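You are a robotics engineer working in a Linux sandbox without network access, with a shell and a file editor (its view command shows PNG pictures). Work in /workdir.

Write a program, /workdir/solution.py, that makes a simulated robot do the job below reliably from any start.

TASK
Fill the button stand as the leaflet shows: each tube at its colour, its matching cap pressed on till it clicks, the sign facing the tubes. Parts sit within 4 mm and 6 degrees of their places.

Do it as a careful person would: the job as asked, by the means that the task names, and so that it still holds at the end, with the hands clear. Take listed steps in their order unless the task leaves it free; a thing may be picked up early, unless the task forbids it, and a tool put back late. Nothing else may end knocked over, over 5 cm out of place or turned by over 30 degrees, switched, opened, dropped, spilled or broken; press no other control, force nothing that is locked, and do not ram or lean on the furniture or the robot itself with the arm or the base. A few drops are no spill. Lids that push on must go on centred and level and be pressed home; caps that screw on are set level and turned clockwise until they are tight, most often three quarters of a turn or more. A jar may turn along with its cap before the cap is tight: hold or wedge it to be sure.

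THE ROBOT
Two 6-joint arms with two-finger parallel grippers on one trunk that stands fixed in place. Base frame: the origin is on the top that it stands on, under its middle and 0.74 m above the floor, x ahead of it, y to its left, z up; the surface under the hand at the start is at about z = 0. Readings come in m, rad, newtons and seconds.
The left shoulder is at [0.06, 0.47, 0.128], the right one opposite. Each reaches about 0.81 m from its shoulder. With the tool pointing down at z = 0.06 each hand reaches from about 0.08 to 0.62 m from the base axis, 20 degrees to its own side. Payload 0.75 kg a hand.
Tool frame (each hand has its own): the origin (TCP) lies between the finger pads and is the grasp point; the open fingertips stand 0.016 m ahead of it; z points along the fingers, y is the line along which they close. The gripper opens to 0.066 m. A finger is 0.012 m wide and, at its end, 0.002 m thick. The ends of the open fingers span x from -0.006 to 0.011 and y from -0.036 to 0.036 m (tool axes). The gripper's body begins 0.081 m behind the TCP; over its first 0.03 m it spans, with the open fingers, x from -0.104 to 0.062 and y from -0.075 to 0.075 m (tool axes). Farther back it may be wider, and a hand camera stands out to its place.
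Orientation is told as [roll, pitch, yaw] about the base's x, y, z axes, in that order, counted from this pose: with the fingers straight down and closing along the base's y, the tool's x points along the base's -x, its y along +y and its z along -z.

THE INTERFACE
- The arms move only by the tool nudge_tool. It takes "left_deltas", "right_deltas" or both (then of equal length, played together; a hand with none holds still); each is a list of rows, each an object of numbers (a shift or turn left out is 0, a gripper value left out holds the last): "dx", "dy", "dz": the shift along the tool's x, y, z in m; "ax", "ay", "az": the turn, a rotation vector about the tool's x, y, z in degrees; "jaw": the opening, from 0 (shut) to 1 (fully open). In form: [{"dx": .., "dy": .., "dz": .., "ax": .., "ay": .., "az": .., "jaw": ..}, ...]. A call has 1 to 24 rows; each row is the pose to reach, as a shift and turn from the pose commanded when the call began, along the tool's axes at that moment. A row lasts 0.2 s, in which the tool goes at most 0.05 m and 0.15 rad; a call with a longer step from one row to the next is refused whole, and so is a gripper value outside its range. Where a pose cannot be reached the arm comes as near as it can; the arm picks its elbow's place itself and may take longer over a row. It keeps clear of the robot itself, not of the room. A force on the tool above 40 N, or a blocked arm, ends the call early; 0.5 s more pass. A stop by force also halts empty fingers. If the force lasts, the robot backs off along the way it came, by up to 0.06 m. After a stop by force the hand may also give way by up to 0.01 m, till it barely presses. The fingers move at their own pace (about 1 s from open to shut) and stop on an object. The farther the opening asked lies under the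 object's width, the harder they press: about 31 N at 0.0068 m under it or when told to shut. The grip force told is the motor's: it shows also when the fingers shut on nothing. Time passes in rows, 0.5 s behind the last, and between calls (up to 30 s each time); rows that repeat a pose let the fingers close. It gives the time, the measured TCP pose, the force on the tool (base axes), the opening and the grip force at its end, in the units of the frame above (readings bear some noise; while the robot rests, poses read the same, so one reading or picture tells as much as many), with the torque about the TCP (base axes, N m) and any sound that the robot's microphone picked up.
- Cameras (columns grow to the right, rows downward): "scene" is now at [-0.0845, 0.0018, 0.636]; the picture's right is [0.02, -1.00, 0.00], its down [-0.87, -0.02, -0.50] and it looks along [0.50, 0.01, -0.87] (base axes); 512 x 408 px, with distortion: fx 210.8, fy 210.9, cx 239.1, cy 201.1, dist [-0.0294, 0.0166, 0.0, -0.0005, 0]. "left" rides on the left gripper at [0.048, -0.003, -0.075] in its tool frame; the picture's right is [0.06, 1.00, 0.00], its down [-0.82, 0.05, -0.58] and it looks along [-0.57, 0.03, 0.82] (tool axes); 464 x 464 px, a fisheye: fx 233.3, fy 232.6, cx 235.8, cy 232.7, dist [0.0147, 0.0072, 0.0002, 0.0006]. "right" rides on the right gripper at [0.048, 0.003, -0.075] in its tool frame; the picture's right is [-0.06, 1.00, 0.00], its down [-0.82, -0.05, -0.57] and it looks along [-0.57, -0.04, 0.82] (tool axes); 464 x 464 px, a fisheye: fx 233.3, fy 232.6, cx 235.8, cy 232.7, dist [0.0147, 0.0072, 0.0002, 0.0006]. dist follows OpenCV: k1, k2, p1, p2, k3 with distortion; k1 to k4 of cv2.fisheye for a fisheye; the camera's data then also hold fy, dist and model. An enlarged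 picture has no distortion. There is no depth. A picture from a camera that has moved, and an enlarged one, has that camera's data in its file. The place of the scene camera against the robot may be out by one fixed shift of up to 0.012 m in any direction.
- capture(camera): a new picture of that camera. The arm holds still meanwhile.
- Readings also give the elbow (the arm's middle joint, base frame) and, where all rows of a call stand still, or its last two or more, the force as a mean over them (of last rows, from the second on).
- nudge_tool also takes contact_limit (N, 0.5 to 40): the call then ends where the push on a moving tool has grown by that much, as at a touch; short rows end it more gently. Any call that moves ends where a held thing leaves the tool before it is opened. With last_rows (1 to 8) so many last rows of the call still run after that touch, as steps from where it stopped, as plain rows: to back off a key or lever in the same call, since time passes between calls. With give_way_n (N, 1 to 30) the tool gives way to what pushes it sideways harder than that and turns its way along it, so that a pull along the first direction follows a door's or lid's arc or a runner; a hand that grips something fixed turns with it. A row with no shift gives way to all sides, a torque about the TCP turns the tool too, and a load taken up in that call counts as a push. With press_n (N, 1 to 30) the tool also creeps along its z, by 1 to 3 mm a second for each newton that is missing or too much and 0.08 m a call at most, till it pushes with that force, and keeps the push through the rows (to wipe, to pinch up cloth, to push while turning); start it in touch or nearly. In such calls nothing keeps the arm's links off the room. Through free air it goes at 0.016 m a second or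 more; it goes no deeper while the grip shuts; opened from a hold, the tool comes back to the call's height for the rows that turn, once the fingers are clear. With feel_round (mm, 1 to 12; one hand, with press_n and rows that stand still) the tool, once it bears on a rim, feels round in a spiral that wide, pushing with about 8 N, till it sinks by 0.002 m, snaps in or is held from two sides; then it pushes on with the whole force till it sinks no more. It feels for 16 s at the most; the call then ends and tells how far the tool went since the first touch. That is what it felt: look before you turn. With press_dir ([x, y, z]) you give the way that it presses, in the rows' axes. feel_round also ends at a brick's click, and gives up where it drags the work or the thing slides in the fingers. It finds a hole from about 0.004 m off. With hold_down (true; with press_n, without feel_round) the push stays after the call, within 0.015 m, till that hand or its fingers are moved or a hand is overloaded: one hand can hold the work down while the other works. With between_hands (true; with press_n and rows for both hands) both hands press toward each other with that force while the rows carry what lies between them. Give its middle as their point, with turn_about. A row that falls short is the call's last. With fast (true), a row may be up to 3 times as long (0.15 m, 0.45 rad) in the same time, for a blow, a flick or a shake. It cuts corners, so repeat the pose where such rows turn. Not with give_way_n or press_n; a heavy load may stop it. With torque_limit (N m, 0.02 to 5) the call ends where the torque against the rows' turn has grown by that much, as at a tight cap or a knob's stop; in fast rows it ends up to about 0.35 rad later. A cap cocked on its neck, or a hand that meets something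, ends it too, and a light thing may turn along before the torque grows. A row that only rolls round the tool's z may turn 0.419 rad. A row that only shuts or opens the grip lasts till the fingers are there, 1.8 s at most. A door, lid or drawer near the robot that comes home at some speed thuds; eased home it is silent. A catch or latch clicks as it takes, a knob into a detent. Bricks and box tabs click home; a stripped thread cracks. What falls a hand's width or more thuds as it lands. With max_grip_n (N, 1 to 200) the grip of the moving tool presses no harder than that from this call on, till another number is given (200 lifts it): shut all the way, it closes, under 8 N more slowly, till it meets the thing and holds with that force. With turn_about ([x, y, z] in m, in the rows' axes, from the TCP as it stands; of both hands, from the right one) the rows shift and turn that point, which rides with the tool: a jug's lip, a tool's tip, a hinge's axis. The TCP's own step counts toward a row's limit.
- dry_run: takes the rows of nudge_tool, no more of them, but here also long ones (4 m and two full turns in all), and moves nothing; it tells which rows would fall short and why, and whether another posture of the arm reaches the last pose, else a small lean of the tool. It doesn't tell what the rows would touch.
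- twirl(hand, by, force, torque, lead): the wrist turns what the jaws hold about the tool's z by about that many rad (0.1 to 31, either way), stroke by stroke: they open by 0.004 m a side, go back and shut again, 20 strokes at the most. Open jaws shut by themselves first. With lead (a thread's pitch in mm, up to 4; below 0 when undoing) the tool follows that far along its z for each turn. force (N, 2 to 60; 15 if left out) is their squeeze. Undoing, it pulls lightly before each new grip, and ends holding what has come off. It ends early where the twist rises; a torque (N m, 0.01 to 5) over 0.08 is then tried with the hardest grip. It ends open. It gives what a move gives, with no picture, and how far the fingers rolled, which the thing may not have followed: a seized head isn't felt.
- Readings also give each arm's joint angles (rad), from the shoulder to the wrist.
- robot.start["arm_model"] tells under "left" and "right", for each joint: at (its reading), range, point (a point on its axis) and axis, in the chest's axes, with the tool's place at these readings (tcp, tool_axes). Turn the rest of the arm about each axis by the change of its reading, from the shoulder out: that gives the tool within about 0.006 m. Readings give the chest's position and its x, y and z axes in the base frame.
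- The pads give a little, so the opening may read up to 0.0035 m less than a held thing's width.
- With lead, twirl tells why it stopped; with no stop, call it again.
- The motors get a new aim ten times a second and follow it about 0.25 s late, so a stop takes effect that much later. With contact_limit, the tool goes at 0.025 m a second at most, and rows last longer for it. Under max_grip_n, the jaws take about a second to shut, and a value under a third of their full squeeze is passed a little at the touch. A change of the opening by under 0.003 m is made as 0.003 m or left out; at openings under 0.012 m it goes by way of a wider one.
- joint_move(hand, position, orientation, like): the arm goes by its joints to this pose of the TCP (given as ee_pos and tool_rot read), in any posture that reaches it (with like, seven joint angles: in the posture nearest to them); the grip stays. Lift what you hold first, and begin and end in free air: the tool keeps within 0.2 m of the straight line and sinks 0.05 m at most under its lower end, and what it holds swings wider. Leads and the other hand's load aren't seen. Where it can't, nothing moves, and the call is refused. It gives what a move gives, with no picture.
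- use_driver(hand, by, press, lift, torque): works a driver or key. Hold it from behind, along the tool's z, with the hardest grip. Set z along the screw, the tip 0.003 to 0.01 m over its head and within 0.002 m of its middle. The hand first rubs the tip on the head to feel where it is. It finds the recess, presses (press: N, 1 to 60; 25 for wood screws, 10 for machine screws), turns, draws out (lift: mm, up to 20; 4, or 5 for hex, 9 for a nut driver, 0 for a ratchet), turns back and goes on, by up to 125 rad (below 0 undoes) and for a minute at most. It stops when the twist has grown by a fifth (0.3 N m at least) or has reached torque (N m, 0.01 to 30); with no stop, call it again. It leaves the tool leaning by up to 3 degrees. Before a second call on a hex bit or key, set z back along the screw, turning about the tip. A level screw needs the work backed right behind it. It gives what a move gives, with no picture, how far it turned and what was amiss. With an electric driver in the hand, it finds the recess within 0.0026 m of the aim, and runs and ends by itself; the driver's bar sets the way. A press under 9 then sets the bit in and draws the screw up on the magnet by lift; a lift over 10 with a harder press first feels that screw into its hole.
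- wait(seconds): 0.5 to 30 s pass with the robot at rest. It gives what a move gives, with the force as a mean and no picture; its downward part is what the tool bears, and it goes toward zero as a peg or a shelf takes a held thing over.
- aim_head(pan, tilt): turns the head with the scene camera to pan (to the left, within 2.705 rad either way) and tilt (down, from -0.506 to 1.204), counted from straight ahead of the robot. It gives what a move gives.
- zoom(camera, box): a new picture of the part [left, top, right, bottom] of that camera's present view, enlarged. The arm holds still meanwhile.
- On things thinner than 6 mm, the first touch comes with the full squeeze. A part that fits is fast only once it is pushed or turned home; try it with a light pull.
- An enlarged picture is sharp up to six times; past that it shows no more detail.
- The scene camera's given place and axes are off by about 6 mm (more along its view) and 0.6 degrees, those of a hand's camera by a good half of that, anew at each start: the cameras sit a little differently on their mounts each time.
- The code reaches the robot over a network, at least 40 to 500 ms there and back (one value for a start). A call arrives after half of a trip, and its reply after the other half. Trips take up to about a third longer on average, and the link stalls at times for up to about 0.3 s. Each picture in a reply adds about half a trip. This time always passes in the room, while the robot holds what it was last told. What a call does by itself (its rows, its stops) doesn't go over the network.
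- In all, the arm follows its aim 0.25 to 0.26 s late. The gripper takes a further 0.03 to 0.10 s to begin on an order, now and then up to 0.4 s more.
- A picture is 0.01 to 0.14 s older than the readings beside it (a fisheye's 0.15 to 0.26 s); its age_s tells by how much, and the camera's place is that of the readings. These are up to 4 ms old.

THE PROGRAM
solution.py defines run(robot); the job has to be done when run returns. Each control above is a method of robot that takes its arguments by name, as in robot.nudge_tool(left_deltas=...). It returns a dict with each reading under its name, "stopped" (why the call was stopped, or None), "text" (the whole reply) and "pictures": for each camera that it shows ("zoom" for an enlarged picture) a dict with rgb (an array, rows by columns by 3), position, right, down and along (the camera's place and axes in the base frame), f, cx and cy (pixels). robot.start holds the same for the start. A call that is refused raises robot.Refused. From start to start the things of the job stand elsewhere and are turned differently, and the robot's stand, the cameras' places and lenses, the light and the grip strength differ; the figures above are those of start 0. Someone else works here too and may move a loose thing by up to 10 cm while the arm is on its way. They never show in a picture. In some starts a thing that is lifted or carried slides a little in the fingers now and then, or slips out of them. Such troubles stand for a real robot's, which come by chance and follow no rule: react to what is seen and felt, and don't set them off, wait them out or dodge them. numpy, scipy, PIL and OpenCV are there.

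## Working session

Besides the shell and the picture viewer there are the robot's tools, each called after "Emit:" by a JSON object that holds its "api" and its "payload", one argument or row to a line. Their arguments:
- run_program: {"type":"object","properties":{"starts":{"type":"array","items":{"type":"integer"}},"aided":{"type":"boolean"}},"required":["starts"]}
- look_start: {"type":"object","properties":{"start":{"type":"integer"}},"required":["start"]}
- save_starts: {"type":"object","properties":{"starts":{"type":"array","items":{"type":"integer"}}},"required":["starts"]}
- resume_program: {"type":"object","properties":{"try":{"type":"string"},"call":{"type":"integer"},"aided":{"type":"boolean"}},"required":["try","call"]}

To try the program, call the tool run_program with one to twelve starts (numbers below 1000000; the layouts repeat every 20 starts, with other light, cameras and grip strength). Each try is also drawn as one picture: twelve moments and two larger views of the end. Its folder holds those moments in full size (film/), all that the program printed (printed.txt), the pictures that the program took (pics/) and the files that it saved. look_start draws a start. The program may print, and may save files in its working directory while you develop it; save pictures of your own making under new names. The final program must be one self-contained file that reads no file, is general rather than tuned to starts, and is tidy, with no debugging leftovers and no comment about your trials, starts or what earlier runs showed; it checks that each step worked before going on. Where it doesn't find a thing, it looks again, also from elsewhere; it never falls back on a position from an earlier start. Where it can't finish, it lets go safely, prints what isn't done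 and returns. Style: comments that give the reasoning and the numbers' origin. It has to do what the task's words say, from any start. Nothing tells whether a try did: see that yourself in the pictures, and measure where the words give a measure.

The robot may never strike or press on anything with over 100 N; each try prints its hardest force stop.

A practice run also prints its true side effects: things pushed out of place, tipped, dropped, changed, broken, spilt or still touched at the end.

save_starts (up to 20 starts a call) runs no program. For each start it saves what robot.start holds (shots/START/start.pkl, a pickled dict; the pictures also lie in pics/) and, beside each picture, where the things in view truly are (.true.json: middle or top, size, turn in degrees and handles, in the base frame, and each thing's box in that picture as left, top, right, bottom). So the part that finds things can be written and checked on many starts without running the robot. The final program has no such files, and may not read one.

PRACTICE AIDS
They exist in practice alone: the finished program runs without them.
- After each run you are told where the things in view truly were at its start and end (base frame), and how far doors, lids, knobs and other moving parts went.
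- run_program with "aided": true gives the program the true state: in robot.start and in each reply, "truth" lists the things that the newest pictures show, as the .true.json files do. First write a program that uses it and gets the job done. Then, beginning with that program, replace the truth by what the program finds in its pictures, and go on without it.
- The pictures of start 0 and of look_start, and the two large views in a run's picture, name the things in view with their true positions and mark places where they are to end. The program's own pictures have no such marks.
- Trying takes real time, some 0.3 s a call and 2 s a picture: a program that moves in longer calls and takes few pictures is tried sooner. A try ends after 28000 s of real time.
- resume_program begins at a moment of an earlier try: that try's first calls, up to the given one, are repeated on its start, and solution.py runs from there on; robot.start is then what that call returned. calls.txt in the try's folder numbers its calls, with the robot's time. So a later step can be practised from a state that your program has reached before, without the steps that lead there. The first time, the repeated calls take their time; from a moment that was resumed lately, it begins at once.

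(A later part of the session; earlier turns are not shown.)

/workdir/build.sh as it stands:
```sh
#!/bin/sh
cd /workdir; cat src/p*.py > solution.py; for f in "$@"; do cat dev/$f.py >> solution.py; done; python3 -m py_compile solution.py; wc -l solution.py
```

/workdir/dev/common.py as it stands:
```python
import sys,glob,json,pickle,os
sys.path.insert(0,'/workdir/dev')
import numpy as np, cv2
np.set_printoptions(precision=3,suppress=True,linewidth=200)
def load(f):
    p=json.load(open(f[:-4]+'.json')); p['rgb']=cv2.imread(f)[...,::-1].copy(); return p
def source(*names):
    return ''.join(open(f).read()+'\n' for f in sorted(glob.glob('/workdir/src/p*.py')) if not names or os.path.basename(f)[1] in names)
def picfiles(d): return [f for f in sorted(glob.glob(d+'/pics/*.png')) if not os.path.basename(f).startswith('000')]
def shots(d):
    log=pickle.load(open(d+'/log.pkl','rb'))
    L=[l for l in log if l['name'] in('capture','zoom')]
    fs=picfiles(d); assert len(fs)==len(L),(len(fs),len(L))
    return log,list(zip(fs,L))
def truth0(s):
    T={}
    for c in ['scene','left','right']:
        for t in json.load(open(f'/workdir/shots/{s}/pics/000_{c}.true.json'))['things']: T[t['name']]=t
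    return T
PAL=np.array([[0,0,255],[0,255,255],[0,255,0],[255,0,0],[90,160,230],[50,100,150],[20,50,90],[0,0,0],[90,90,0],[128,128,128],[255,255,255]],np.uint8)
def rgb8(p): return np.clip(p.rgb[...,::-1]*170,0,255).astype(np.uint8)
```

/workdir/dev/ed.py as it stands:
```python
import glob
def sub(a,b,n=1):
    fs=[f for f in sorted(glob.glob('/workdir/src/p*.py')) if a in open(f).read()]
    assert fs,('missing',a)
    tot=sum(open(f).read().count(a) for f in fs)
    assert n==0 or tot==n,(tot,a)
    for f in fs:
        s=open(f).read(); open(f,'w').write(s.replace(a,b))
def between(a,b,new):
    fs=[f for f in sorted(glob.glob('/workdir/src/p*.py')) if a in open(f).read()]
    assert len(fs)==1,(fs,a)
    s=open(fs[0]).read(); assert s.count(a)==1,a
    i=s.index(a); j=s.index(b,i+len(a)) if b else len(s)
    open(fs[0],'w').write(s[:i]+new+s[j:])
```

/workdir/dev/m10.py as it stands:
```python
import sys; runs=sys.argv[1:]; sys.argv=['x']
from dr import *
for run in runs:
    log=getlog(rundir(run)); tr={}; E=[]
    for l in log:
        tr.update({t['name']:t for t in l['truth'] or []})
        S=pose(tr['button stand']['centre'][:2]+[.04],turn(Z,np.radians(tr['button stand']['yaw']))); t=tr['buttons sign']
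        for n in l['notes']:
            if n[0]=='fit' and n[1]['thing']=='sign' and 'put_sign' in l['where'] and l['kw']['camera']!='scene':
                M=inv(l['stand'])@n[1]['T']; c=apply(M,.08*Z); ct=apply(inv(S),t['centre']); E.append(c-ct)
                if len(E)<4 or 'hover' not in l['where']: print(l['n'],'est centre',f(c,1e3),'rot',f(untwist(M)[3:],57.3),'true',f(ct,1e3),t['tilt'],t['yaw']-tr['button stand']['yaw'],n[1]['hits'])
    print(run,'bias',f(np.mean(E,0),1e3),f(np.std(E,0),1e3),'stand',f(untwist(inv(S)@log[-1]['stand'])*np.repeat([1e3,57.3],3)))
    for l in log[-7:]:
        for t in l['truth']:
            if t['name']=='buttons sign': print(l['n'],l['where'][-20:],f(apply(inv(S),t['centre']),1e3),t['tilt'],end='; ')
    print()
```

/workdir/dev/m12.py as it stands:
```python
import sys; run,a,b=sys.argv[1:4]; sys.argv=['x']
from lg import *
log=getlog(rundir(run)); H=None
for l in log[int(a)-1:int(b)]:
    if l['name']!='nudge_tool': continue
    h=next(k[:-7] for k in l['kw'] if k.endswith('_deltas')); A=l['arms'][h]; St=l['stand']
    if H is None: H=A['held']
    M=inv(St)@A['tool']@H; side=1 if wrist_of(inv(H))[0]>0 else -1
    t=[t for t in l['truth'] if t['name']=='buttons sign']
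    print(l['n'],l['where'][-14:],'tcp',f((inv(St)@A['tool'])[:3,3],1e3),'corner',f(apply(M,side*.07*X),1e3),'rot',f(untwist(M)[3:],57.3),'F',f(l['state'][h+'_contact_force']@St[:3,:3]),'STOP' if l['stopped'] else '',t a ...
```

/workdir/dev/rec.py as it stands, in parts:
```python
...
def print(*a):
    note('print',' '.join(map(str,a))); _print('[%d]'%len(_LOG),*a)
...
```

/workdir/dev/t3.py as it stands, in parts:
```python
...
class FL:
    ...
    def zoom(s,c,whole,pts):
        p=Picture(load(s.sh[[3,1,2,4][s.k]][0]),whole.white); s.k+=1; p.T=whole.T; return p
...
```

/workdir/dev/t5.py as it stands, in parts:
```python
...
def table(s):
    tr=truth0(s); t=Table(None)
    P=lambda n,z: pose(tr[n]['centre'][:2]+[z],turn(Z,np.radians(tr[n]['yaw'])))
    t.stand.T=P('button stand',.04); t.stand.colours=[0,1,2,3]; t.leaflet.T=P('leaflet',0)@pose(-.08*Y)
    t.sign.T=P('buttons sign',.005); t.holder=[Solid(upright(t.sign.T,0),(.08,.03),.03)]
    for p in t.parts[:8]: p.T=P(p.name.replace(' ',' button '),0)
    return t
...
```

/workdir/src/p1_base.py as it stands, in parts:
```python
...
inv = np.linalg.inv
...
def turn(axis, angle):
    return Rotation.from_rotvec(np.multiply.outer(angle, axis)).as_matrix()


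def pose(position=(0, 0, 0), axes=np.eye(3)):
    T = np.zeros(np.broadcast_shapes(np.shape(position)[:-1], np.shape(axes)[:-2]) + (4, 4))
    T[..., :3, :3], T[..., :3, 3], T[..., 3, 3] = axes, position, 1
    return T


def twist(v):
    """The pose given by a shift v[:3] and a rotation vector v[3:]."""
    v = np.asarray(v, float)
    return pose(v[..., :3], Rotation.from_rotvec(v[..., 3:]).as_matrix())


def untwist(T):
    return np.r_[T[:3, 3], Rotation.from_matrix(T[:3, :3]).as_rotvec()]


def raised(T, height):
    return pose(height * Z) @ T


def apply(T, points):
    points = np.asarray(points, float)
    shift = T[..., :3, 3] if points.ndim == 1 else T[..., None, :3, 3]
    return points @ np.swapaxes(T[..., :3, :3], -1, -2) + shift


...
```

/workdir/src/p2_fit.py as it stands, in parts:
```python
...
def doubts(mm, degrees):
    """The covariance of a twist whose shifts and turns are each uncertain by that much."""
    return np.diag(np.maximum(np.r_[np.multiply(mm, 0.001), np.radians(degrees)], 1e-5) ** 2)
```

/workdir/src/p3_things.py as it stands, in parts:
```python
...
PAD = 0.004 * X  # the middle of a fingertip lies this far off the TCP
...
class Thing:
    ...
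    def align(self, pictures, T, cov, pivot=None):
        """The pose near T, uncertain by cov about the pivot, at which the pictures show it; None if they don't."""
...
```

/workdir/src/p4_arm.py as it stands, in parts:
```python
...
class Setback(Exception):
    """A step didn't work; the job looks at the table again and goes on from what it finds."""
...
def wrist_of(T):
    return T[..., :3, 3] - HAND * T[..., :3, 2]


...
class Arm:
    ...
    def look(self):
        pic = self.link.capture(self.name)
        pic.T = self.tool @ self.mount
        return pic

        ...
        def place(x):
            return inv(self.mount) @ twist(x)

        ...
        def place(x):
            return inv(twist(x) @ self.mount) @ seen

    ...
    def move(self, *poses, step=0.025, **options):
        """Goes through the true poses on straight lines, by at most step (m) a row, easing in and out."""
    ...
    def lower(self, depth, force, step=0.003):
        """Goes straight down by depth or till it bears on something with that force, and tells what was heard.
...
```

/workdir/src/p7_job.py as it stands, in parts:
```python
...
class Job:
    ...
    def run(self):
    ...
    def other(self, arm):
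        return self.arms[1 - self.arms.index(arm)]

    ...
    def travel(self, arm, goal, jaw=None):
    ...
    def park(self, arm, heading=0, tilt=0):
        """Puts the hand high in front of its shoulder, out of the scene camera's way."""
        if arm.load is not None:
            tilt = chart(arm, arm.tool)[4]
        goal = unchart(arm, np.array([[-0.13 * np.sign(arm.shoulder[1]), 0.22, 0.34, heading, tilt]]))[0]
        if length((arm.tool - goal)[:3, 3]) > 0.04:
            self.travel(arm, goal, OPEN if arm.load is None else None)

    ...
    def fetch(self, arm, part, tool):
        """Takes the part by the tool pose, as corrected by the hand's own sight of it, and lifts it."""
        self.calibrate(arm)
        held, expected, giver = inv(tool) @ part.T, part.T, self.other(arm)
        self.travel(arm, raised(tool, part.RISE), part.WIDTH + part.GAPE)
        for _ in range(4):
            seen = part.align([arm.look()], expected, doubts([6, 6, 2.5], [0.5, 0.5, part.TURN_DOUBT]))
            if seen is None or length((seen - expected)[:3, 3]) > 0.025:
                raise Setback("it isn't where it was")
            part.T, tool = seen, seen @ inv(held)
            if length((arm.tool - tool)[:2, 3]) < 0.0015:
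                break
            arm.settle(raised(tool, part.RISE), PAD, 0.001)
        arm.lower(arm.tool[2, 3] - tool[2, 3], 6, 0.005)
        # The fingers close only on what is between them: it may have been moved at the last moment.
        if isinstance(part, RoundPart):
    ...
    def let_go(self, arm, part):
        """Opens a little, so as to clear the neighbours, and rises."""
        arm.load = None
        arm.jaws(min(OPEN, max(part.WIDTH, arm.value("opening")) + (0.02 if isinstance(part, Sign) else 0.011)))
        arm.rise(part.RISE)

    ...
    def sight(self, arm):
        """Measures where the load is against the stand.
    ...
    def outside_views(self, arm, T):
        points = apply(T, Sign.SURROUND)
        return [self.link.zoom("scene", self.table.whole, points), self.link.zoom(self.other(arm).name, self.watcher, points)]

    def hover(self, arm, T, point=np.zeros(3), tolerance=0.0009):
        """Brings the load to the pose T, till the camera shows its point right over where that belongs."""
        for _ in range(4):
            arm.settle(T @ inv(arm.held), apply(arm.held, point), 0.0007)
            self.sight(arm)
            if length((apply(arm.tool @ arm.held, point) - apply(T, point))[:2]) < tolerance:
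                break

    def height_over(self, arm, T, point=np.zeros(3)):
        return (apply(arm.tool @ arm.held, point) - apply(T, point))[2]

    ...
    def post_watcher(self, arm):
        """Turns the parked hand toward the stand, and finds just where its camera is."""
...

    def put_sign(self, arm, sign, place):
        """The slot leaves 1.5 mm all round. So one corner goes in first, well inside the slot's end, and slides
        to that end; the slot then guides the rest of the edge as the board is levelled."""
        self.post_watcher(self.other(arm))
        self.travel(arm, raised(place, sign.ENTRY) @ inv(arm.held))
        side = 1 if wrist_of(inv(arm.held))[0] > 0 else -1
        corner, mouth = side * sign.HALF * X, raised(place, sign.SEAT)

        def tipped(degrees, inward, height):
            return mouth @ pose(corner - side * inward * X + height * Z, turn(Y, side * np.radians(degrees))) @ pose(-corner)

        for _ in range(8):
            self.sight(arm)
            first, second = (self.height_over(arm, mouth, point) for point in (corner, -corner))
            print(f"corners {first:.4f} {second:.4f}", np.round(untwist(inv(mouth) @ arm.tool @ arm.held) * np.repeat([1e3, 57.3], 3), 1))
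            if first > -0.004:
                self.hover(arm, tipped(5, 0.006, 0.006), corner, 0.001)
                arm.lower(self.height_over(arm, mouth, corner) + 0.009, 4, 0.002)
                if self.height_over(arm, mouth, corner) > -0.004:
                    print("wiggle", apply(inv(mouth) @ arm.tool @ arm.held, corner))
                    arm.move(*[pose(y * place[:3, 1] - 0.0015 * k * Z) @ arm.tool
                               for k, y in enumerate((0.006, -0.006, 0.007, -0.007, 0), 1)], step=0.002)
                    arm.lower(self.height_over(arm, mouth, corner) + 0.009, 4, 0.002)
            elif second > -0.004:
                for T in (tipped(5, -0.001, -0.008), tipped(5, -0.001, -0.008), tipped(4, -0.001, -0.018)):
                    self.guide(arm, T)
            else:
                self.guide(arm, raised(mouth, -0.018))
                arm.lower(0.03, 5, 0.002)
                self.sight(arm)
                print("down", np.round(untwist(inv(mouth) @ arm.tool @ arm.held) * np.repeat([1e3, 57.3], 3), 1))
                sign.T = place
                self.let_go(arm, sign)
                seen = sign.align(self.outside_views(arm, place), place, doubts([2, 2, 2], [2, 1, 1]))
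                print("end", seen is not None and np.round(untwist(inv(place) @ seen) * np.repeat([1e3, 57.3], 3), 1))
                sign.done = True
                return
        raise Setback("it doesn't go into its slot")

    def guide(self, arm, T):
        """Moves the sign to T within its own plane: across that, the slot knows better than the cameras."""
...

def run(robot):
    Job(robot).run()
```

```bash
cd /workdir/dev && python3 m12.py 2 74 118; echo; python3 m12.py 6 20 70; cat ../runs/010_start0/printed.txt ../runs/010_start6/printed.txt | head -20
```

```text
76 put_sign>lower tcp [-37.6 37.9 139.3] corner [-63.5 38.1 -7.3] rot [0.0 -5.2 -0.3] F [-0.2 0.3 0.7]  ('[264 59 117]', 5)
80 put_sign>guide tcp [-41.1 38.7 135.7] corner [-67.0 39.6 -10.9] rot [0.3 -5.2 -0.2] F [2.4 -1.1 0.5]  ('[261 61 115]', 6)
81 put_sign>guide tcp [-45.1 39.2 134.3] corner [-71.7 41.6 -12.1] rot [0.9 -4.9 0.1] F [2.6 -1.5 -0.5]  ('[259 62 114]', 8)
82 put_sign>guide tcp [-46.1 37.6 132.9] corner [-74.5 38.4 -13.2] rot [0.2 -4.2 -0.3] F [0.9 0.0 -0.1]  ('[258 61 113]', 8)
86 put_sign>guide tcp [-47.1 39.3 131.7] corner [-83.5 41.2 -12.6] rot [0.7 -1.0 -0.2] F [-0.4 -0.8 0.6]  ('[258 63 112]', 9)
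87 put_sign>guide tcp [-45.6 38.2 138.4] corner [-81.8 40.4 -6.0] rot [0.9 -1.1 -0.1] F [-0.2 0.7 0.0]  ('[259 62 118]', 9)
88 put_sign>guide tcp [-41.1 36.3 136.9] corner [-76.6 37.4 -7.6] rot [0.3 -1.4 -0.5] F [-0.9 0.5 1.0]  ('[263 58 117]', 10)
92 put_sign>guide tcp [-43.0 39.8 135.0] corner [-88.8 40.7 -6.6] rot [0.4 2.7 0.1] F [0.2 1.4 -1.2]  ('[260 62 114]', 7)
93 put_sign>guide tcp [-43.9 40.8 135.4] corner [-90.5 41.9 -6.0] rot [0.5 3.1 0.4] F [0.3 -0.3 0.0]  ('[259 63 114]', 8)
94 put_sign>guide tcp [-43.1 39.1 135.6] corner [-90.4 40.2 -5.5] rot [0.4 3.4 -0.0] F [-1.1 0.6 0.2]  ('[259 62 114]', 7)
98 put_sign>guide tcp [-43.3 39.5 137.4] corner [-94.8 40.6 -2.2] rot [0.4 5.1 0.0] F [-0.4 1.8 -0.5]  ('[259 63 116]', 7)
99 put_sign>guide tcp [-43.6 39.7 138.6] corner [-95.4 40.9 -1.0] rot [0.5 5.2 0.1] F [0.5 0.2 -0.4]  ('[259 63 117]', 7)
100 put_sign>guide tcp [-41.5 37.5 133.7] corner [-94.8 37.9 -5.2] rot [0.1 5.9 -0.1] F [-0.5 0.9 0.7]  ('[260 61 112]', 7)
104 put_sign>guide tcp [-44.0 39.5 134.5] corner [-101.0 41.0 -3.0] rot [0.7 7.3 0.2] F [0.0 0.5 -0.3]  ('[259 63 114]', 8)
105 put_sign>guide tcp [-44.1 38.7 138.5] corner [-101.8 40.7 1.3] rot [0.8 7.6 0.1] F [-1.2 1.8 -0.4]  ('[258 62 117]', 8)
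106 put_sign>guide tcp [-41.9 37.2 136.6] corner [-100.0 37.8 -0.4] rot [0.2 7.8 -0.1] F [-0.4 0.0 -0.5]  ('[260 60 116]', 8)
110 put_sign>guide tcp [-42.5 38.9 136.8] corner [-106.0 39.6 2.1] rot [0.3 10.1 0.0] F [-0.8 2.2 -0.3]  ('[259 62 115]', 7)
111 put_sign>guide tcp [-42.9 39.3 137.7] corner [-107.1 40.4 3.4] rot [0.4 10.4 0.0] F [0.4 1.5 -0.6]  ('[259 63 116]', 8)
112 put_sign>guide tcp [-41.8 37.4 133.5] corner [-106.7 37.9 -0.4] rot [0.2 10.7 -0.1] F [-1.0 1.1 -0.1]  ('[259 61 112]', 7)
116 put_sign>guide tcp [-41.9 39.1 139.3] corner [-112.7 40.4 8.3] rot [0.5 13.2 -0.1] F [-0.2 0.3 -0.7]  ('[259 62 117]', 7)
117 put_sign>guide tcp [-42.2 39.6 140.1] corner [-113.4 40.9 9.4] rot [0.5 13.4 0.0] F [-0.3 1.4 0.2]  ('[259 63 118]', 8)
118 put_sign>guide tcp [-39.9 37.3 137.8] corner [-111.2 37.0 7.2] rot [-0.2 13.5 -0.2] F [-1.0 -0.6 0.2]  ('[260 60 116]', 7)

[40] corners 0.0189 0.0060 [-6.5 -4.1 12.5 -1.1  5.3 -0.5]
[51] corners -0.0069 0.0048 [ 7.  -0.  -1.1 -0.2 -4.8  0.4]
[57] corners -0.0109 0.0033 [ 0.6 -0.1 -3.8 -0.  -5.8  0.2]
[63] corners -0.0174 -0.0048 [  1.1  -1.3 -11.1  -0.1  -5.2   0.1]
[69] down [  0.9  -2.1 -25.6  -0.2   0.1   0.2]
[73] end [ 0.8 -2.4  0.4 -2.6 -0.2  0.1]
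[38] corners 0.0296 0.0244 [11.2  4.8 27.   0.1 -2.2 -0.3]
[47] corners -0.0079 0.0048 [-6.4  1.  -1.5  0.3  5.2 -0.1]
[53] corners -0.0145 -0.0033 [ 0.4  0.3 -8.9  0.1  4.6  0.2]
[59] corners -0.0117 0.0001 [ 0.9 -0.2 -5.8 -0.2  4.9  0.2]
[65] corners -0.0124 -0.0008 [ 0.9 -0.3 -6.6 -0.3  4.8  0.2]
[71] corners -0.0111 0.0006 [ 1.2  0.8 -5.2 -0.3  4.8  0.1]
[77] corners -0.0128 -0.0008 [ 0.8  0.6 -6.8 -0.4  4.9 -0.2]
[83] corners -0.0138 -0.0024 [ 0.6 -0.5 -8.1 -0.8  4.7 -0.1]
[86] sign: it doesn't go into its slot
[101] corners 0.0257 0.0267 [ 2.8  2.6 26.2 -0.   0.4 -0.7]
[109] wiggle [ 0.06390798  0.00083943 -0.00383185]
[115] corners -0.0125 0.0019 [-3.9 -0.2 -5.3  0.2  5.9 -0.5]
[121] corners -0.0126 -0.0021 [ 1.5  0.5 -7.3  0.3  4.3  0.2]
[127] corners -0.0119 -0.0003 [ 1.7 -0.4 -6.1  0.1  4.8  0.5]Traceback (most recent call last):
  File "/workdir/dev/m12.py", line 8, in <module>
    M=inv(St)@A['tool']@H; side=1 if wrist_of(inv(H))[0]>0 else -1
      ~~~~~~~~~~~~~~~~~^~
ValueError: matmul: Input operand 1 does not have enough dimensions (has 0, gufunc core with signature (n?,k),(k,m?)->(n?,m?) requires 1)
```

```bash
cd /workdir/dev && python3 m10.py 2 6 13 2>&1 | cut -c1-150; cat ../runs/010_start13/printed.txt | head -20; python3 lg.py 13 12-22 sign | cut -c1-220
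```

```text
57 est centre [0.4 38.6 115.3] rot [-0.2 0.0 0.2] true [0.2 38.6 115.0] 1 0.0 247
62 est centre [0.2 40.7 92.9] rot [0.7 -4.8 0.2] true [-1.5 40.1 92.0] 5 0.0 219
69 est centre [0.3 40.0 92.0] rot [1.1 -4.9 -0.1] true [-2.1 38.8 91.0] 5 0.0 200
79 est centre [-0.9 40.0 78.4] rot [1.6 -5.1 -0.1] true [-3.9 38.1 77.0] 5 0.0 197
85 est centre [-6.7 40.1 74.1] rot [2.1 -7.7 -0.1] true [-10.2 37.8 73.0] 8 0.0 221
91 est centre [-0.7 39.8 77.7] rot [2.4 -9.1 -0.2] true [-4.5 36.8 77.0] 10 0.0 212
97 est centre [-5.4 41.9 74.8] rot [2.0 -6.7 0.1] true [-9.7 39.1 74.0] 7 0.0 205
103 est centre [-4.4 41.1 72.5] rot [2.2 -6.3 0.1] true [-8.4 38.6 72.0] 7 0.0 206
109 est centre [-4.3 40.5 76.1] rot [2.4 -7.3 0.2] true [-8.0 37.6 76.0] 8 0.0 199
115 est centre [-4.7 42.7 71.1] rot [0.5 -7.5 -1.0] true [-9.3 38.2 72.0] 7 0.0 218
133 est centre [-0.9 42.5 105.4] rot [0.9 -3.5 0.2] true [-0.3 42.7 106.0] 4 0.0 273
151 est centre [-2.1 37.9 78.8] rot [-0.6 -5.0 0.0] true [-1.1 39.2 81.0] 5 0.0 201
157 est centre [-8.5 37.4 71.9] rot [-0.3 -4.9 0.3] true [-7.1 38.0 75.0] 5 0.0 203
163 est centre [-2.9 36.6 76.9] rot [-0.4 -6.1 0.4] true [-1.7 37.9 80.0] 6 0.0 201
169 est centre [-7.9 38.2 71.2] rot [-0.7 -4.5 0.3] true [-6.5 39.3 74.0] 5 0.0 183
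175 est centre [-6.6 37.6 75.0] rot [-0.4 -5.1 0.2] true [-5.2 38.7 78.0] 5 0.0 198
181 est centre [-7.4 37.9 75.0] rot [-0.7 -4.3 0.3] true [-6.5 39.3 78.0] 5 0.0 191
187 est centre [-8.5 37.4 72.1] rot [-0.4 -4.9 0.5] true [-7.4 38.9 76.0] 5 0.0 193
2 bias [1.1 0.6 -0.9] [2.3 1.8 1.7] stand [-14.3 1.8 0.0 0.0 0.0 0.4]
188 liver>put_sign>guide [-7.8 39.9 76.0] 6; 189 liver>put_sign>guide [-7.4 38.9 79.0] 6; 190 liver>put_sign>guide [-3.9 38.1 79.0] 6; 191 park>travel
38 est centre [8.2 41.6 106.9] rot [0.7 -2.2 -0.7] true [8.0 40.5 107.0] 2 -1.0 247
43 est centre [0.8 38.5 94.5] rot [1.0 5.1 -0.6] true [0.8 36.9 94.0] 6 0.0 231
47 est centre [0.8 38.3 78.1] rot [1.2 5.2 -0.6] true [0.8 36.9 78.0] 6 0.0 219
53 est centre [6.8 37.6 70.8] rot [1.0 4.6 -0.2] true [6.6 36.6 70.0] 5 0.0 213
59 est centre [7.7 37.8 73.9] rot [1.1 4.9 -0.2] true [8.0 36.8 73.0] 5 0.0 218
65 est centre [7.5 38.0 73.2] rot [1.0 4.8 -0.2] true [7.1 37.4 73.0] 5 0.0 214
71 est centre [7.8 38.8 74.5] rot [0.7 4.8 -0.5] true [7.7 38.2 74.0] 5 0.0 217
77 est centre [7.7 38.8 72.9] rot [0.7 4.9 -0.5] true [7.1 37.4 73.0] 5 0.0 226
83 est centre [7.2 38.5 71.7] rot [0.5 4.7 -0.5] true [7.1 37.4 71.0] 5 0.0 219
101 est centre [3.3 39.2 106.2] rot [0.3 0.4 -0.5] true [2.7 38.0 107.0] 1 0.0 274
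115 est centre [4.3 38.9 74.3] rot [0.9 5.9 -0.6] true [3.5 37.4 76.0] 6 0.0 234
121 est centre [7.5 38.9 72.4] rot [0.8 4.3 -0.2] true [6.6 36.6 74.0] 5 0.0 231
127 est centre [8.3 38.6 73.6] rot [0.9 4.8 -0.1] true [7.4 36.0 75.0] 5 0.0 226
133 est centre [8.0 39.8 72.9] rot [0.8 4.5 -0.3] true [7.1 37.4 75.0] 5 0.0 230
139 est centre [8.1 39.9 73.3] rot [0.5 4.5 -0.4] true [7.1 37.4 75.0] 5 0.0 228
145 est centre [8.2 40.3 73.0] rot [0.5 4.4 -0.6] true [7.1 37.4 75.0] 5 0.0 229
151 est centre [8.6 39.7 73.6] rot [0.8 4.5 -0.4] true [7.1 37.4 76.0] 5 0.0 217
6 bias [0.6 1.6 -0.6] [0.5 0.7 1.1] stand [-9.1 -4.1 0.0 0.0 0.0 0.7]
152 liver>put_sign>guide [6.6 36.6 75.0] 5; 153 liver>put_sign>guide [6.6 36.6 76.0] 5; 154 liver>put_sign>guide [7.1 37.4 76.0] 5; 155 park>travel [6
47 est centre [-0.2 48.1 99.0] rot [2.6 1.3 1.0] true [-3.4 37.1 101.0] 1 0.0 119
52 est centre [0.7 48.4 93.2] rot [2.6 5.2 1.0] true [-2.3 39.0 94.0] 5 0.0 117
56 est centre [-1.9 46.1 78.7] rot [0.2 5.1 0.7] true [-3.3 38.1 80.0] 5 0.0 96
62 est centre [7.3 47.6 73.0] rot [-0.1 4.3 -0.4] true [5.7 37.9 75.0] 4 0.0 102
68 est centre [7.6 48.5 73.3] rot [0.1 4.5 -1.2] true [6.7 38.9 76.0] 5 0.0 111
74 est centre [7.6 48.1 71.7] rot [-0.3 4.8 -0.7] true [6.7 38.9 74.0] 5 0.0 100
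80 est centre [5.3 44.3 74.1] rot [-1.2 5.0 -0.0] true [6.7 37.9 76.0] 5 0.0 104
86 est centre [6.4 51.3 73.8] rot [2.7 5.6 -0.7] true [7.7 39.9 75.0] 6 0.0 135
92 est centre [6.7 51.4 72.3] rot [2.6 5.9 -0.7] true [7.7 38.9 74.0] 6 0.0 136
13 bias [0.9 9.7 -1.8] [1.6 1.7 0.5] stand [-7.9 9.4 0.0 0.0 0.0 0.5]
92 >sight>outside_views [7.7 38.9 74.0] 6; 93 liver>put_sign>guide [7.7 40.9 76.0] 6; 94 liver>put_sign>guide [7.7 40.9 76.0] 6; 95 liver>put_sign>gui
[21] sign: it isn't where it was
[47] corners 0.0173 0.0204 [-1.9  0.8 18.9  0.8  1.3 -0. ]
[56] corners -0.0071 0.0052 [-8.9 -0.8 -1.  -0.5  5.  -0.1]
[62] corners -0.0119 -0.0015 [ 1.3 -1.7 -6.7 -0.7  4.3 -0.3]
[68] corners -0.0118 -0.0008 [ 1.3 -0.5 -6.3 -0.6  4.5 -0.7]
[74] corners -0.0138 -0.0021 [ 0.9 -0.4 -7.9 -0.7  4.8 -0.4]
[80] corners -0.0116 0.0007 [-1.7 -2.2 -5.4 -0.9  5.  -0.1]
[86] corners -0.0126 0.0010 [-1.5  1.  -5.8 -0.6  5.6 -0.6]
[92] corners -0.0144 0.0001 [-1.7 -1.1 -7.2 -1.1  6.  -0.4]
[95] sign: it doesn't go into its slot
12 fetch>calibrate>vantage capt r | fingers [-1.4 -1.4 2.3][0.2 -0.0 -0.1] 106/0.84 | stand [14.8 -3.3 -4.3][-1.0 0.0 4.9] 343/0.82 <butign [484 -165 85] t0>
13 fetch>calibrate>vantage>travel nudg r n13 p[210.6 0.9 205.6] F[-0.6 -5.2 -1.7] o66.0 <butign [484 -165 85] t0>
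14 fetch>calibrate>vantage capt r | stand [-1.5 -0.4 -0.0][-0.2 -0.2 -0.0] 357/0.86 <butign [484 -165 85] t0>
15 fetch>travel nudg r n17 p[486.2 -170.0 198.5] F[-5.1 -2.2 -2.4] o34.0 <butign [484 -165 85] t0>
16 fetch capt r | sign [-13.3 -3.2 -7.6][-0.8 -0.1 -0.4] 102/0.48 <butign [484 -165 85] t0>
17 fetch>settle nudg r n10 p[481.1 -160.7 192.7] F[4.2 1.9 1.3] o34.0 <butign [484 -165 85] t0>
18 fetch>settle nudg r n9 p[481.7 -163.2 184.4] F[5.8 3.2 0.8] o34.0 <butign [484 -165 85] t0>
19 fetch>settle nudg r n11 p[477.9 -162.9 192.3] F[6.4 2.7 2.0] o34.0 <butign [484 -165 85] t0>
20 fetch>settle nudg r n9 p[479.8 -163.8 204.4] F[1.2 0.8 1.6] o34.0 <butign [484 -165 85] t0>
21 fetch capt r | sign [-8.5 -4.8 2.0][0.0 0.0 -3.4] 23/0.24 || sign: it isn't where it was <butign [484 -165 85] t0>
22 survey>park>travel nudg r n20 p[279.6 -441.7 266.8] F[1.8 0.7 1.4] o66.0 <butign [484 -165 85] t0>
```

```bash
cd /workdir/dev && python3 m10.py 010_start0 2>&1 | cut -c1-420; python3 m12.py 010_start0 49 71; python3 dr.py 13 16,21 1.5 && echo ok
```

```text
40 est centre [0.9 36.0 92.1] rot [-1.8 5.3 -0.9] true [0.3 36.4 93.0] 7 0.0 150
47 est centre [0.3 37.5 93.7] rot [-0.2 -4.1 0.1] true [-0.4 39.4 93.0] 4 0.0 231
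51 est centre [0.3 39.0 78.7] rot [0.1 -4.8 1.8] true [-0.4 39.4 77.0] 4 1.0 184
57 est centre [-7.5 37.0 75.8] rot [0.1 -5.8 0.1] true [-7.9 38.4 75.0] 6 0.0 199
63 est centre [-6.1 35.9 68.6] rot [0.1 -5.2 0.0] true [-6.5 38.1 68.0] 5 0.0 194
69 est centre [1.1 36.1 54.4] rot [0.2 0.1 0.1] true [-0.2 37.2 54.0] 0 0.0 179
73 est centre [0.6 40.1 54.3] rot [-2.6 -0.2 0.1] true [-0.5 41.7 54.0] 3 0.0 178
010_start0 bias [0.7 -1.3 0.5] [0.3 0.7 0.7] stand [-3.5 -4.1 0.0 0.0 0.0 0.3]
69 >sight>outside_views [-0.2 37.2 54.0] 0; 70 put_sign>let_go>jaws [-0.5 41.7 54.0] 3; 71 iver>put_sign>let_go [-0.5 41.7 54.0] 3; 72 t_sign>outside_views [-0.5 41.7 54.0] 3; 73 t_sign>outside_views [-0.5 41.7 54.0] 3; 74 park>travel [-0.5 41.7 54.0] 3; 75 park>travel [-0.5 41.7 54.0] 3; 
52 put_sign>guide tcp [-33.1 39.1 148.6] corner [-69.5 38.3 -11.8] rot [-0.2 -4.7 0.4] F [5.7 0.0 0.5]  ('[337 -30 113]', 4)
53 put_sign>guide tcp [-35.6 38.8 151.7] corner [-70.8 38.6 -8.9] rot [0.0 -5.1 0.2] F [4.4 0.5 -0.5]  ('[337 -31 117]', 5)
54 put_sign>guide tcp [-36.2 39.1 150.7] corner [-71.8 38.9 -9.9] rot [-0.0 -5.0 0.2] F [-1.3 0.4 -0.2]  ('[336 -31 116]', 6)
58 put_sign>guide tcp [-36.6 38.4 151.3] corner [-74.5 38.1 -8.7] rot [-0.1 -4.2 0.2] F [-2.6 0.1 -2.0]  ('[336 -32 116]', 6)
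59 put_sign>guide tcp [-36.7 38.4 152.5] corner [-75.1 38.0 -7.4] rot [-0.1 -4.0 0.3] F [-2.0 1.6 -2.3]  ('[336 -32 118]', 6)
60 put_sign>guide tcp [-33.8 37.6 143.4] corner [-74.5 37.2 -15.9] rot [-0.1 -3.1 0.1] F [-3.2 1.0 -0.8]  ('[338 -30 108]', 5)
64 put_sign>guide tcp [-20.5 37.2 137.9] corner [-75.5 36.9 -17.1] rot [-0.1 2.1 0.1] F [-3.2 0.2 -1.4]  ('[342 -25 101]', 0)
65 put_sign>lower tcp [-20.0 37.2 132.6] corner [-74.7 36.6 -22.4] rot [-0.2 2.0 0.2] F [-2.6 1.7 -1.0] STOP ('[342 -25 95]', 1)
66 put_sign>lower tcp [-20.0 37.2 132.3] corner [-74.6 36.6 -22.9] rot [-0.2 1.9 0.2] F [-2.2 1.3 -0.7] STOP ('[342 -24 94]', 0)
70 gn>let_go>jaws tcp [-19.9 37.6 132.8] corner [-75.3 37.1 -22.1] rot [-0.1 2.2 0.1] F [-3.3 0.7 -0.5]  ('[338 -23 94]', 3)
71 ut_sign>let_go tcp [-20.2 36.3 178.2] corner [-76.0 35.7 23.5] rot [-0.3 2.4 -0.2] F [-4.2 0.9 -1.0]  ('[338 -23 94]', 3)
ok
```

View /workdir/view/a.png

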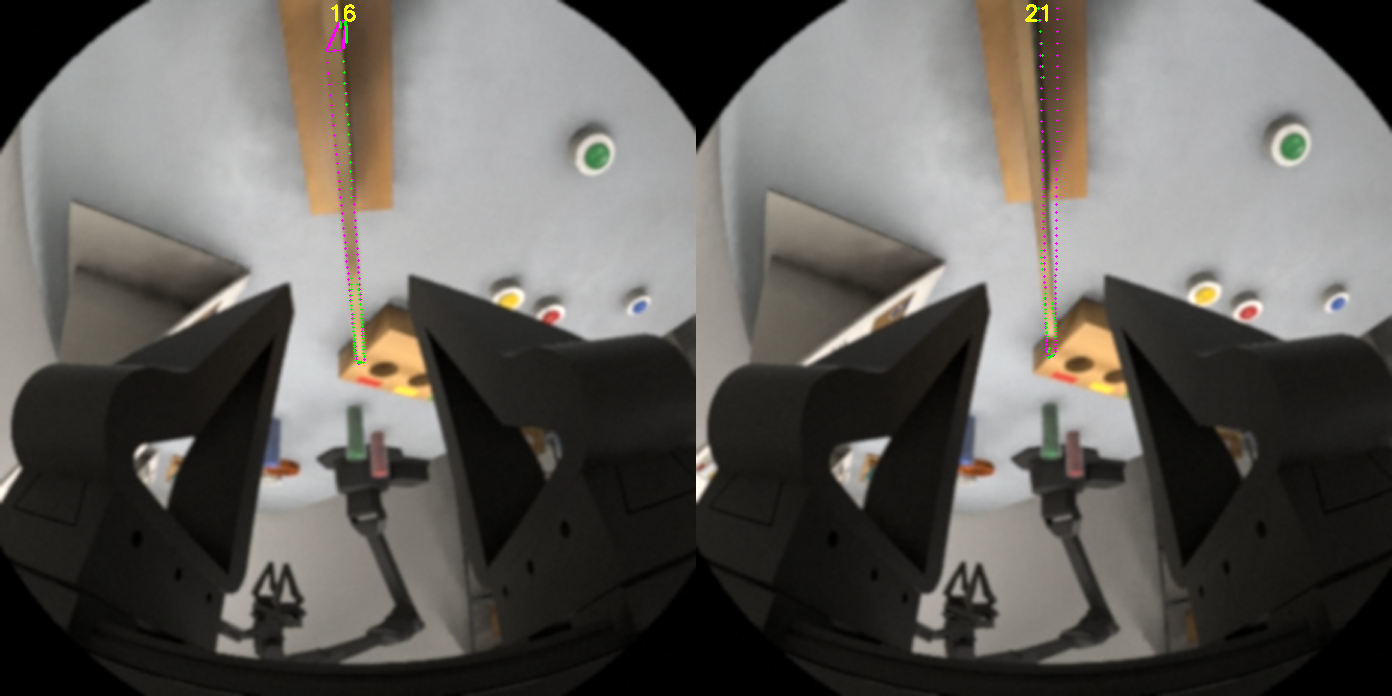

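```bash
cd /workdir && cp -r src old/src_c && cd dev && python3 - <<'E'
from ed import *
between('    def put_sign(self, arm, sign, place):','\ndef run(robot):','''    def put_sign(self, arm, sign, place):
        """The slot leaves under a millimetre all round. So one corner goes in first, well inside the slot's end,
        and slides to that end; the slot's walls then guide the rest of the edge as the board sinks."""
        self.post_watcher(self.other(arm))
        self.travel(arm, raised(place, sign.ENTRY) @ inv(arm.held))
        side = 1 if wrist_of(inv(arm.held))[0] > 0 else -1
        corner, mouth = side * sign.HALF * X, raised(place, sign.SEAT)

        def tipped(inward, height):
            # At 5 degrees the second corner is 12 mm higher, and the board still fits in with 1 mm to spare.
            return mouth @ pose(corner - side * inward * X + height * Z, turn(Y, side * np.radians(5))) @ pose(-corner)

        def sink(depth):
            arm.lower(self.height_over(arm, mouth, corner) + depth, 4, 0.002)

        for _ in range(8):
            self.sight(arm)
            first, second = (self.height_over(arm, mouth, point) for point in (corner, -corner))
            print(f"corners {first:.4f} {second:.4f}", np.round(untwist(inv(mouth) @ arm.tool @ arm.held) * np.repeat([1e3, 57.3], 3), 1))
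            if first > -0.004:
                self.hover(arm, tipped(0.006, 0.006), corner, 0.001)
                sink(0.009)
                if self.height_over(arm, mouth, corner) > -0.004:
                    arm.move(*[pose(y * place[:3, 1] - 0.0015 * k * Z) @ arm.tool
                               for k, y in enumerate((0.006, -0.006, 0.007, -0.007, 0), 1)], step=0.002)
                    sink(0.009)
            elif second > -0.004:
                self.guide(arm, tipped(0, -0.009), side)
                self.sight(arm)
                self.guide(arm, tipped(sign.HALF - side * apply(inv(mouth) @ arm.tool @ arm.held, corner)[0], -0.009), side)
                sink(0.022)
            else:
                return self.seat_sign(arm, sign, place)
        raise Setback("it doesn't go into its slot")

    def guide(self, arm, T, side=0):
        """Moves the sign to T within its own plane: across that, the slot knows better than the cameras.

        It hangs in the pads as on a stiff hinge. A further turn about them presses its lower edge toward that side.
        """
        now, hinge = arm.tool @ arm.held, inv(arm.held) @ pose(PAD)
        push = pose(hinge[:3, 3], turn(Y, -side * np.radians(1.5))) @ pose(-hinge[:3, 3])
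        goal = now @ twist(untwist(inv(now) @ T) * [1, 0, 1, 0, 1, 0]) @ push @ inv(arm.held)
        for _ in range(2):
            arm.move(goal, step=0.002, contact_limit=5)

    def seat_sign(self, arm, sign, place):
        """Levels the sign and lets it drop the last bit. Pressed down or sideways, it would spring over when let
        go, and lean on the slot's wall."""
        self.guide(arm, raised(place, 0.005))
        self.sight(arm)
        for _ in range(3):
            arm.move(raised(place, 0.002) @ inv(arm.held), step=0.002, contact_limit=5)
            print("down", np.round(untwist(inv(place) @ arm.tool @ arm.held) * np.repeat([1e3, 57.3], 3), 1))
            if self.height_over(arm, place) < 0.004:
                break
        sign.T = place
        self.let_go(arm, sign)
        self.park(arm)
        seen = sign.align(self.outside_views(arm, place), place, doubts([2, 2, 2], [2, 1, 1]))
        print("end", seen is not None and np.round(untwist(inv(place) @ seen) * np.repeat([1e3, 57.3], 3), 1))
        sign.done = True

''')
sub('''            seen = part.align([arm.look()], expected, doubts([6, 6, 2.5], [0.5, 0.5, part.TURN_DOUBT]))
''','''            cov = doubts([6, 6, 2.5], [0.5, 0.5, part.TURN_DOUBT])
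            seen = part.align([arm.look()], expected, cov)
            if seen is None and isinstance(part, Sign):  # edge on over its wooden holder it may not stand out
                seen = part.align([self.link.zoom("scene", self.table.whole, apply(expected, part.SURROUND))], expected, cov)
''')
E
cd .. && ./build.sh signonly rec
```

```text
1583 solution.py
```

Emit:
{"api": "run_program", "payload": {
  "starts": [0,2,6,13],
  "aided": true
}}

```text
start 0: the program ran to its end; ended at 94 s after 66 calls; force stops 0; side effects: none; picture: runs/011_start0/film.png
truly, at the start (base frame, m): button stand middle [0.374, -0.044, 0.02], turned 59.0 degrees; red button tube middle [0.272, 0.271, 0.045], turned 178.0 degrees; yellow button tube middle [0.259, 0.212, 0.045], turned 80.0 degrees; green button tube middle [0.174, 0.058, 0.045], turned 1.0 degrees; blue button tube middle [0.431, 0.181, 0.045], turned -19.0 degrees; buttons sign middle [0.453, -0.293, 0.085], turned -95.0 degrees; red button cap middle [0.355, -0.302, 0.01], turned -96.0 degrees; yellow button cap middle [0.221, -0.192, 0.01], turned -1.0 degrees; green button cap middle [0.253, -0.277, 0.01], turned -143.0 degrees; blue button cap middle [0.113, -0.202, 0.01], turned 154.0 degrees; leaflet middle [0.632, 0.091, 0.133], turned -88.0 degrees; sign holder middle [0.453, -0.293, 0.015], turned -95.0 degrees
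truly, at the end (base frame, m): button stand middle [0.374, -0.044, 0.02], turned 59.0 degrees; red button tube middle [0.272, 0.271, 0.045], turned 178.0 degrees; yellow button tube middle [0.259, 0.212, 0.045], turned 80.0 degrees; green button tube middle [0.174, 0.058, 0.045], turned 1.0 degrees; blue button tube middle [0.431, 0.181, 0.045], turned -19.0 degrees; buttons sign middle [0.341, -0.026, 0.094], turned 59.0 degrees; red button cap middle [0.355, -0.302, 0.01], turned -96.0 degrees; yellow button cap middle [0.221, -0.192, 0.01], turned -1.0 degrees; green button cap middle [0.253, -0.277, 0.01], turned -143.0 degrees; blue button cap middle [0.113, -0.202, 0.01], turned 154.0 degrees; orange sieve middle [0.26, 0.508, 0.012], turned -65.0 degrees; purple sieve middle [0.385, 0.508, 0.012], turned 35.0 degrees; catch pan middle [0.26, 0.638, 0.012], turned -90.0 degrees; sign holder middle [0.452, -0.293, 0.015], turned -95.0 degrees; green sieve middle [0.385, 0.638, 0.012], turned -15.0 degrees; bead funnel middle [0.495, 0.66, 0.035], turned -90.0 degrees
[34] corners 0.0243 0.0192 [ 3.  -5.  21.7 -1.   2.1 -0.3]
[43] corners -0.0076 0.0056 [ 5.5  0.2 -1.  -0.3 -5.4  0.3]
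[54] corners -0.0207 -0.0080 [  1.5  -0.3 -14.4  -0.1  -5.2   0.1]
[60] down [ 0.4 -1.3  2.9 -0.1 -0.4  0. ]
[65] end [-0.1 -2.4  0.4  0.2 -0.2  0.2]

start 2: the program ran to its end; ended at 176 s after 110 calls; force stops 0; side effects: none; picture: runs/011_start2/film.png
truly, at the start (base frame, m): button stand middle [0.254, 0.022, 0.02], turned -21.0 degrees; red button tube middle [0.411, 0.356, 0.045], turned 113.0 degrees; yellow button tube middle [0.406, 0.283, 0.045], turned 52.0 degrees; green button tube middle [0.209, 0.207, 0.045], turned -143.0 degrees; blue button tube middle [0.272, 0.222, 0.045], turned -81.0 degrees; buttons sign middle [0.39, -0.273, 0.085], turned -90.0 degrees; red button cap middle [0.275, -0.153, 0.01], turned 97.0 degrees; yellow button cap middle [0.134, -0.119, 0.01], turned 170.0 degrees; green button cap middle [0.216, -0.189, 0.01], turned -91.0 degrees; blue button cap middle [0.201, -0.257, 0.01], turned 63.0 degrees; leaflet middle [0.566, 0.004, 0.133], turned -85.0 degrees; sign holder middle [0.39, -0.273, 0.015], turned -90.0 degrees; purple sieve middle [0.335, 0.558, 0.012], turned 35.0 degrees; orange sieve middle [0.21, 0.558, 0.012], turned -65.0 degrees
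truly, at the end (base frame, m): button stand middle [0.254, 0.022, 0.02], turned -21.0 degrees; red button tube middle [0.411, 0.356, 0.045], turned 113.0 degrees; yellow button tube middle [0.406, 0.283, 0.045], turned 52.0 degrees; green button tube middle [0.209, 0.207, 0.045], turned -143.0 degrees; blue button tube middle [0.272, 0.222, 0.045], turned -81.0 degrees; buttons sign middle [0.267, 0.058, 0.094], turned -21.0 degrees; red button cap middle [0.275, -0.153, 0.01], turned 97.0 degrees; yellow button cap middle [0.134, -0.119, 0.01], turned 170.0 degrees; green button cap middle [0.216, -0.189, 0.01], turned -91.0 degrees; blue button cap middle [0.201, -0.257, 0.01], turned 63.0 degrees; purple sieve middle [0.335, 0.558, 0.012], turned 35.0 degrees; orange sieve middle [0.21, 0.558, 0.012], turned -65.0 degrees; sign holder middle [0.388, -0.273, 0.015], turned -91.0 degrees; green sieve middle [0.335, 0.688, 0.012], turned -15.0 degrees; catch pan middle [0.21, 0.688, 0.012], turned -90.0 degrees; bead funnel middle [0.445, 0.71, 0.035], turned -90.0 degrees
[58] corners 0.0322 0.0318 [-0.2 -3.5 32.  -0.5  0.1  0.5]
[74] corners -0.0077 0.0038 [ 6.8 -0.3 -1.9  0.  -4.7 -0.1]
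[85] corners -0.0168 0.0019 [11.4 -1.3 -7.5 -0.4 -7.7  0.1]
[96] corners -0.0200 -0.0094 [  4.5  -2.3 -14.7  -0.1  -4.3  -0.4]
[102] down [ 1.1 -0.8  4.  -0.3 -0.1 -0. ]
[103] down [ 0.6 -1.2  3.7 -0.4  0.1 -0.1]
[109] end [ 4.3  5.3 -0.9  2.2  0.4  0.2]

start 6: the program ran to its end; ended at 128 s after 106 calls; force stops 0; side effects: none; picture: runs/011_start6/film.png
truly, at the start (base frame, m): button stand middle [0.389, -0.051, 0.02], turned -56.0 degrees; red button tube middle [0.433, 0.173, 0.045], turned 100.0 degrees; yellow button tube middle [0.337, 0.295, 0.045], turned 126.0 degrees; green button tube middle [0.367, 0.199, 0.045], turned -40.0 degrees; blue button tube middle [0.288, 0.115, 0.045], turned -85.0 degrees; buttons sign middle [0.445, -0.327, 0.085], turned -90.0 degrees; red button cap middle [0.353, -0.242, 0.01], turned 91.0 degrees; yellow button cap middle [0.193, -0.201, 0.01], turned -93.0 degrees; green button cap middle [0.318, -0.32, 0.01], turned 106.0 degrees; blue button cap middle [0.203, -0.295, 0.01], turned -27.0 degrees; sign holder middle [0.445, -0.327, 0.015], turned -90.0 degrees; leaflet middle [0.634, -0.099, 0.133], turned -93.0 degrees; purple sieve middle [0.385, 0.458, 0.012], turned 35.0 degrees; orange sieve middle [0.26, 0.458, 0.012], turned -65.0 degrees
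truly, at the end (base frame, m): button stand middle [0.389, -0.051, 0.02], turned -56.0 degrees; red button tube middle [0.433, 0.173, 0.045], turned 100.0 degrees; yellow button tube middle [0.337, 0.295, 0.045], turned 126.0 degrees; green button tube middle [0.367, 0.199, 0.045], turned -40.0 degrees; blue button tube middle [0.288, 0.115, 0.045], turned -85.0 degrees; buttons sign middle [0.418, -0.032, 0.094], turned -56.0 degrees; red button cap middle [0.353, -0.242, 0.01], turned 91.0 degrees; yellow button cap middle [0.193, -0.201, 0.01], turned -93.0 degrees; green button cap middle [0.318, -0.32, 0.01], turned 106.0 degrees; blue button cap middle [0.203, -0.295, 0.01], turned -27.0 degrees; orange sieve middle [0.26, 0.458, 0.012], turned -65.0 degrees; purple sieve middle [0.385, 0.458, 0.012], turned 35.0 degrees; catch pan middle [0.26, 0.588, 0.012], turned -90.0 degrees; green sieve middle [0.385, 0.588, 0.012], turned -15.0 degrees; sign holder middle [0.444, -0.327, 0.015], turned -91.0 degrees; bead funnel middle [0.495, 0.61, 0.035], turned -90.0 degrees
[39] corners 0.0334 0.0298 [ 9.4  3.5 31.6  0.7 -1.5 -0.3]
[49] corners -0.0049 0.0076 [-5.8  1.1  1.3  0.3  5.1 -0. ]
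[60] corners -0.0147 -0.0037 [ 1.5  1.8 -9.2  0.6  4.5  0.9]
[71] corners -0.0165 -0.0024 [ 1.1  1.  -9.4  0.3  5.8  0.7]
[82] corners -0.0052 0.0047 [ 3.2  0.4 -0.2  0.3  4.   0.9]
[93] corners -0.0166 -0.0061 [  0.7   0.2 -11.4   0.8   4.3   1.3]
[99] down [ 1.4  1.5 -0.5  0.4  0.1  0.6]
[105] end [ 2.8  4.  -0.7  4.  -0.6 -0.2]

start 13: the program ran to its end; ended at 142 s after 94 calls; force stops 0; side effects: none; picture: runs/011_start13/film.png
truly, at the start (base frame, m): button stand middle [0.211, 0.043, 0.02], turned -179.0 degrees; red button tube middle [0.126, 0.311, 0.045], turned 9.0 degrees; yellow button tube middle [0.431, 0.31, 0.045], turned -168.0 degrees; green button tube middle [0.229, 0.231, 0.045], turned 93.0 degrees; blue button tube middle [0.329, 0.345, 0.045], turned 99.0 degrees; buttons sign middle [0.484, -0.165, 0.085], turned -55.0 degrees; red button cap middle [0.164, -0.105, 0.01], turned -5.0 degrees; yellow button cap middle [0.235, -0.091, 0.01], turned 76.0 degrees; green button cap middle [0.306, -0.254, 0.01], turned -63.0 degrees; blue button cap middle [0.058, -0.197, 0.01], turned -36.0 degrees; sign holder middle [0.484, -0.165, 0.015], turned -55.0 degrees; leaflet middle [0.587, 0.222, 0.133], turned -94.0 degrees; purple sieve middle [0.335, 0.608, 0.012], turned 35.0 degrees; orange sieve middle [0.21, 0.608, 0.012], turned -65.0 degrees
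truly, at the end (base frame, m): button stand middle [0.211, 0.043, 0.02], turned -179.0 degrees; red button tube middle [0.126, 0.311, 0.045], turned 9.0 degrees; yellow button tube middle [0.431, 0.31, 0.045], turned -168.0 degrees; green button tube middle [0.229, 0.231, 0.045], turned 93.0 degrees; blue button tube middle [0.329, 0.345, 0.045], turned 99.0 degrees; buttons sign middle [0.213, 0.008, 0.094], turned -179.0 degrees; red button cap middle [0.164, -0.105, 0.01], turned -5.0 degrees; yellow button cap middle [0.235, -0.091, 0.01], turned 76.0 degrees; green button cap middle [0.306, -0.254, 0.01], turned -63.0 degrees; blue button cap middle [0.058, -0.197, 0.01], turned -36.0 degrees; orange sieve middle [0.21, 0.608, 0.012], turned -65.0 degrees; purple sieve middle [0.335, 0.608, 0.012], turned 35.0 degrees; catch pan middle [0.21, 0.738, 0.012], turned -90.0 degrees; green sieve middle [0.335, 0.738, 0.012], turned -15.0 degrees; sign holder middle [0.483, -0.165, 0.015], turned -55.0 degrees; bead funnel middle [0.445, 0.76, 0.035], turned -90.0 degrees
[45] corners 0.0180 0.0206 [ 0.5  2.  19.3  0.6  1.  -0.1]
[71] corners -0.0099 0.0022 [-6.5  1.3 -3.8  0.2  4.9 -0.1]
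[82] corners -0.0210 -0.0077 [  1.5   0.5 -14.3   0.1   5.4  -0.5]
[88] down [ 0.4 -0.9  2.4 -0.   0.2 -0.2]
[93] end [-1.5  9.3  0.8  5.9  0.  -0. ]
```

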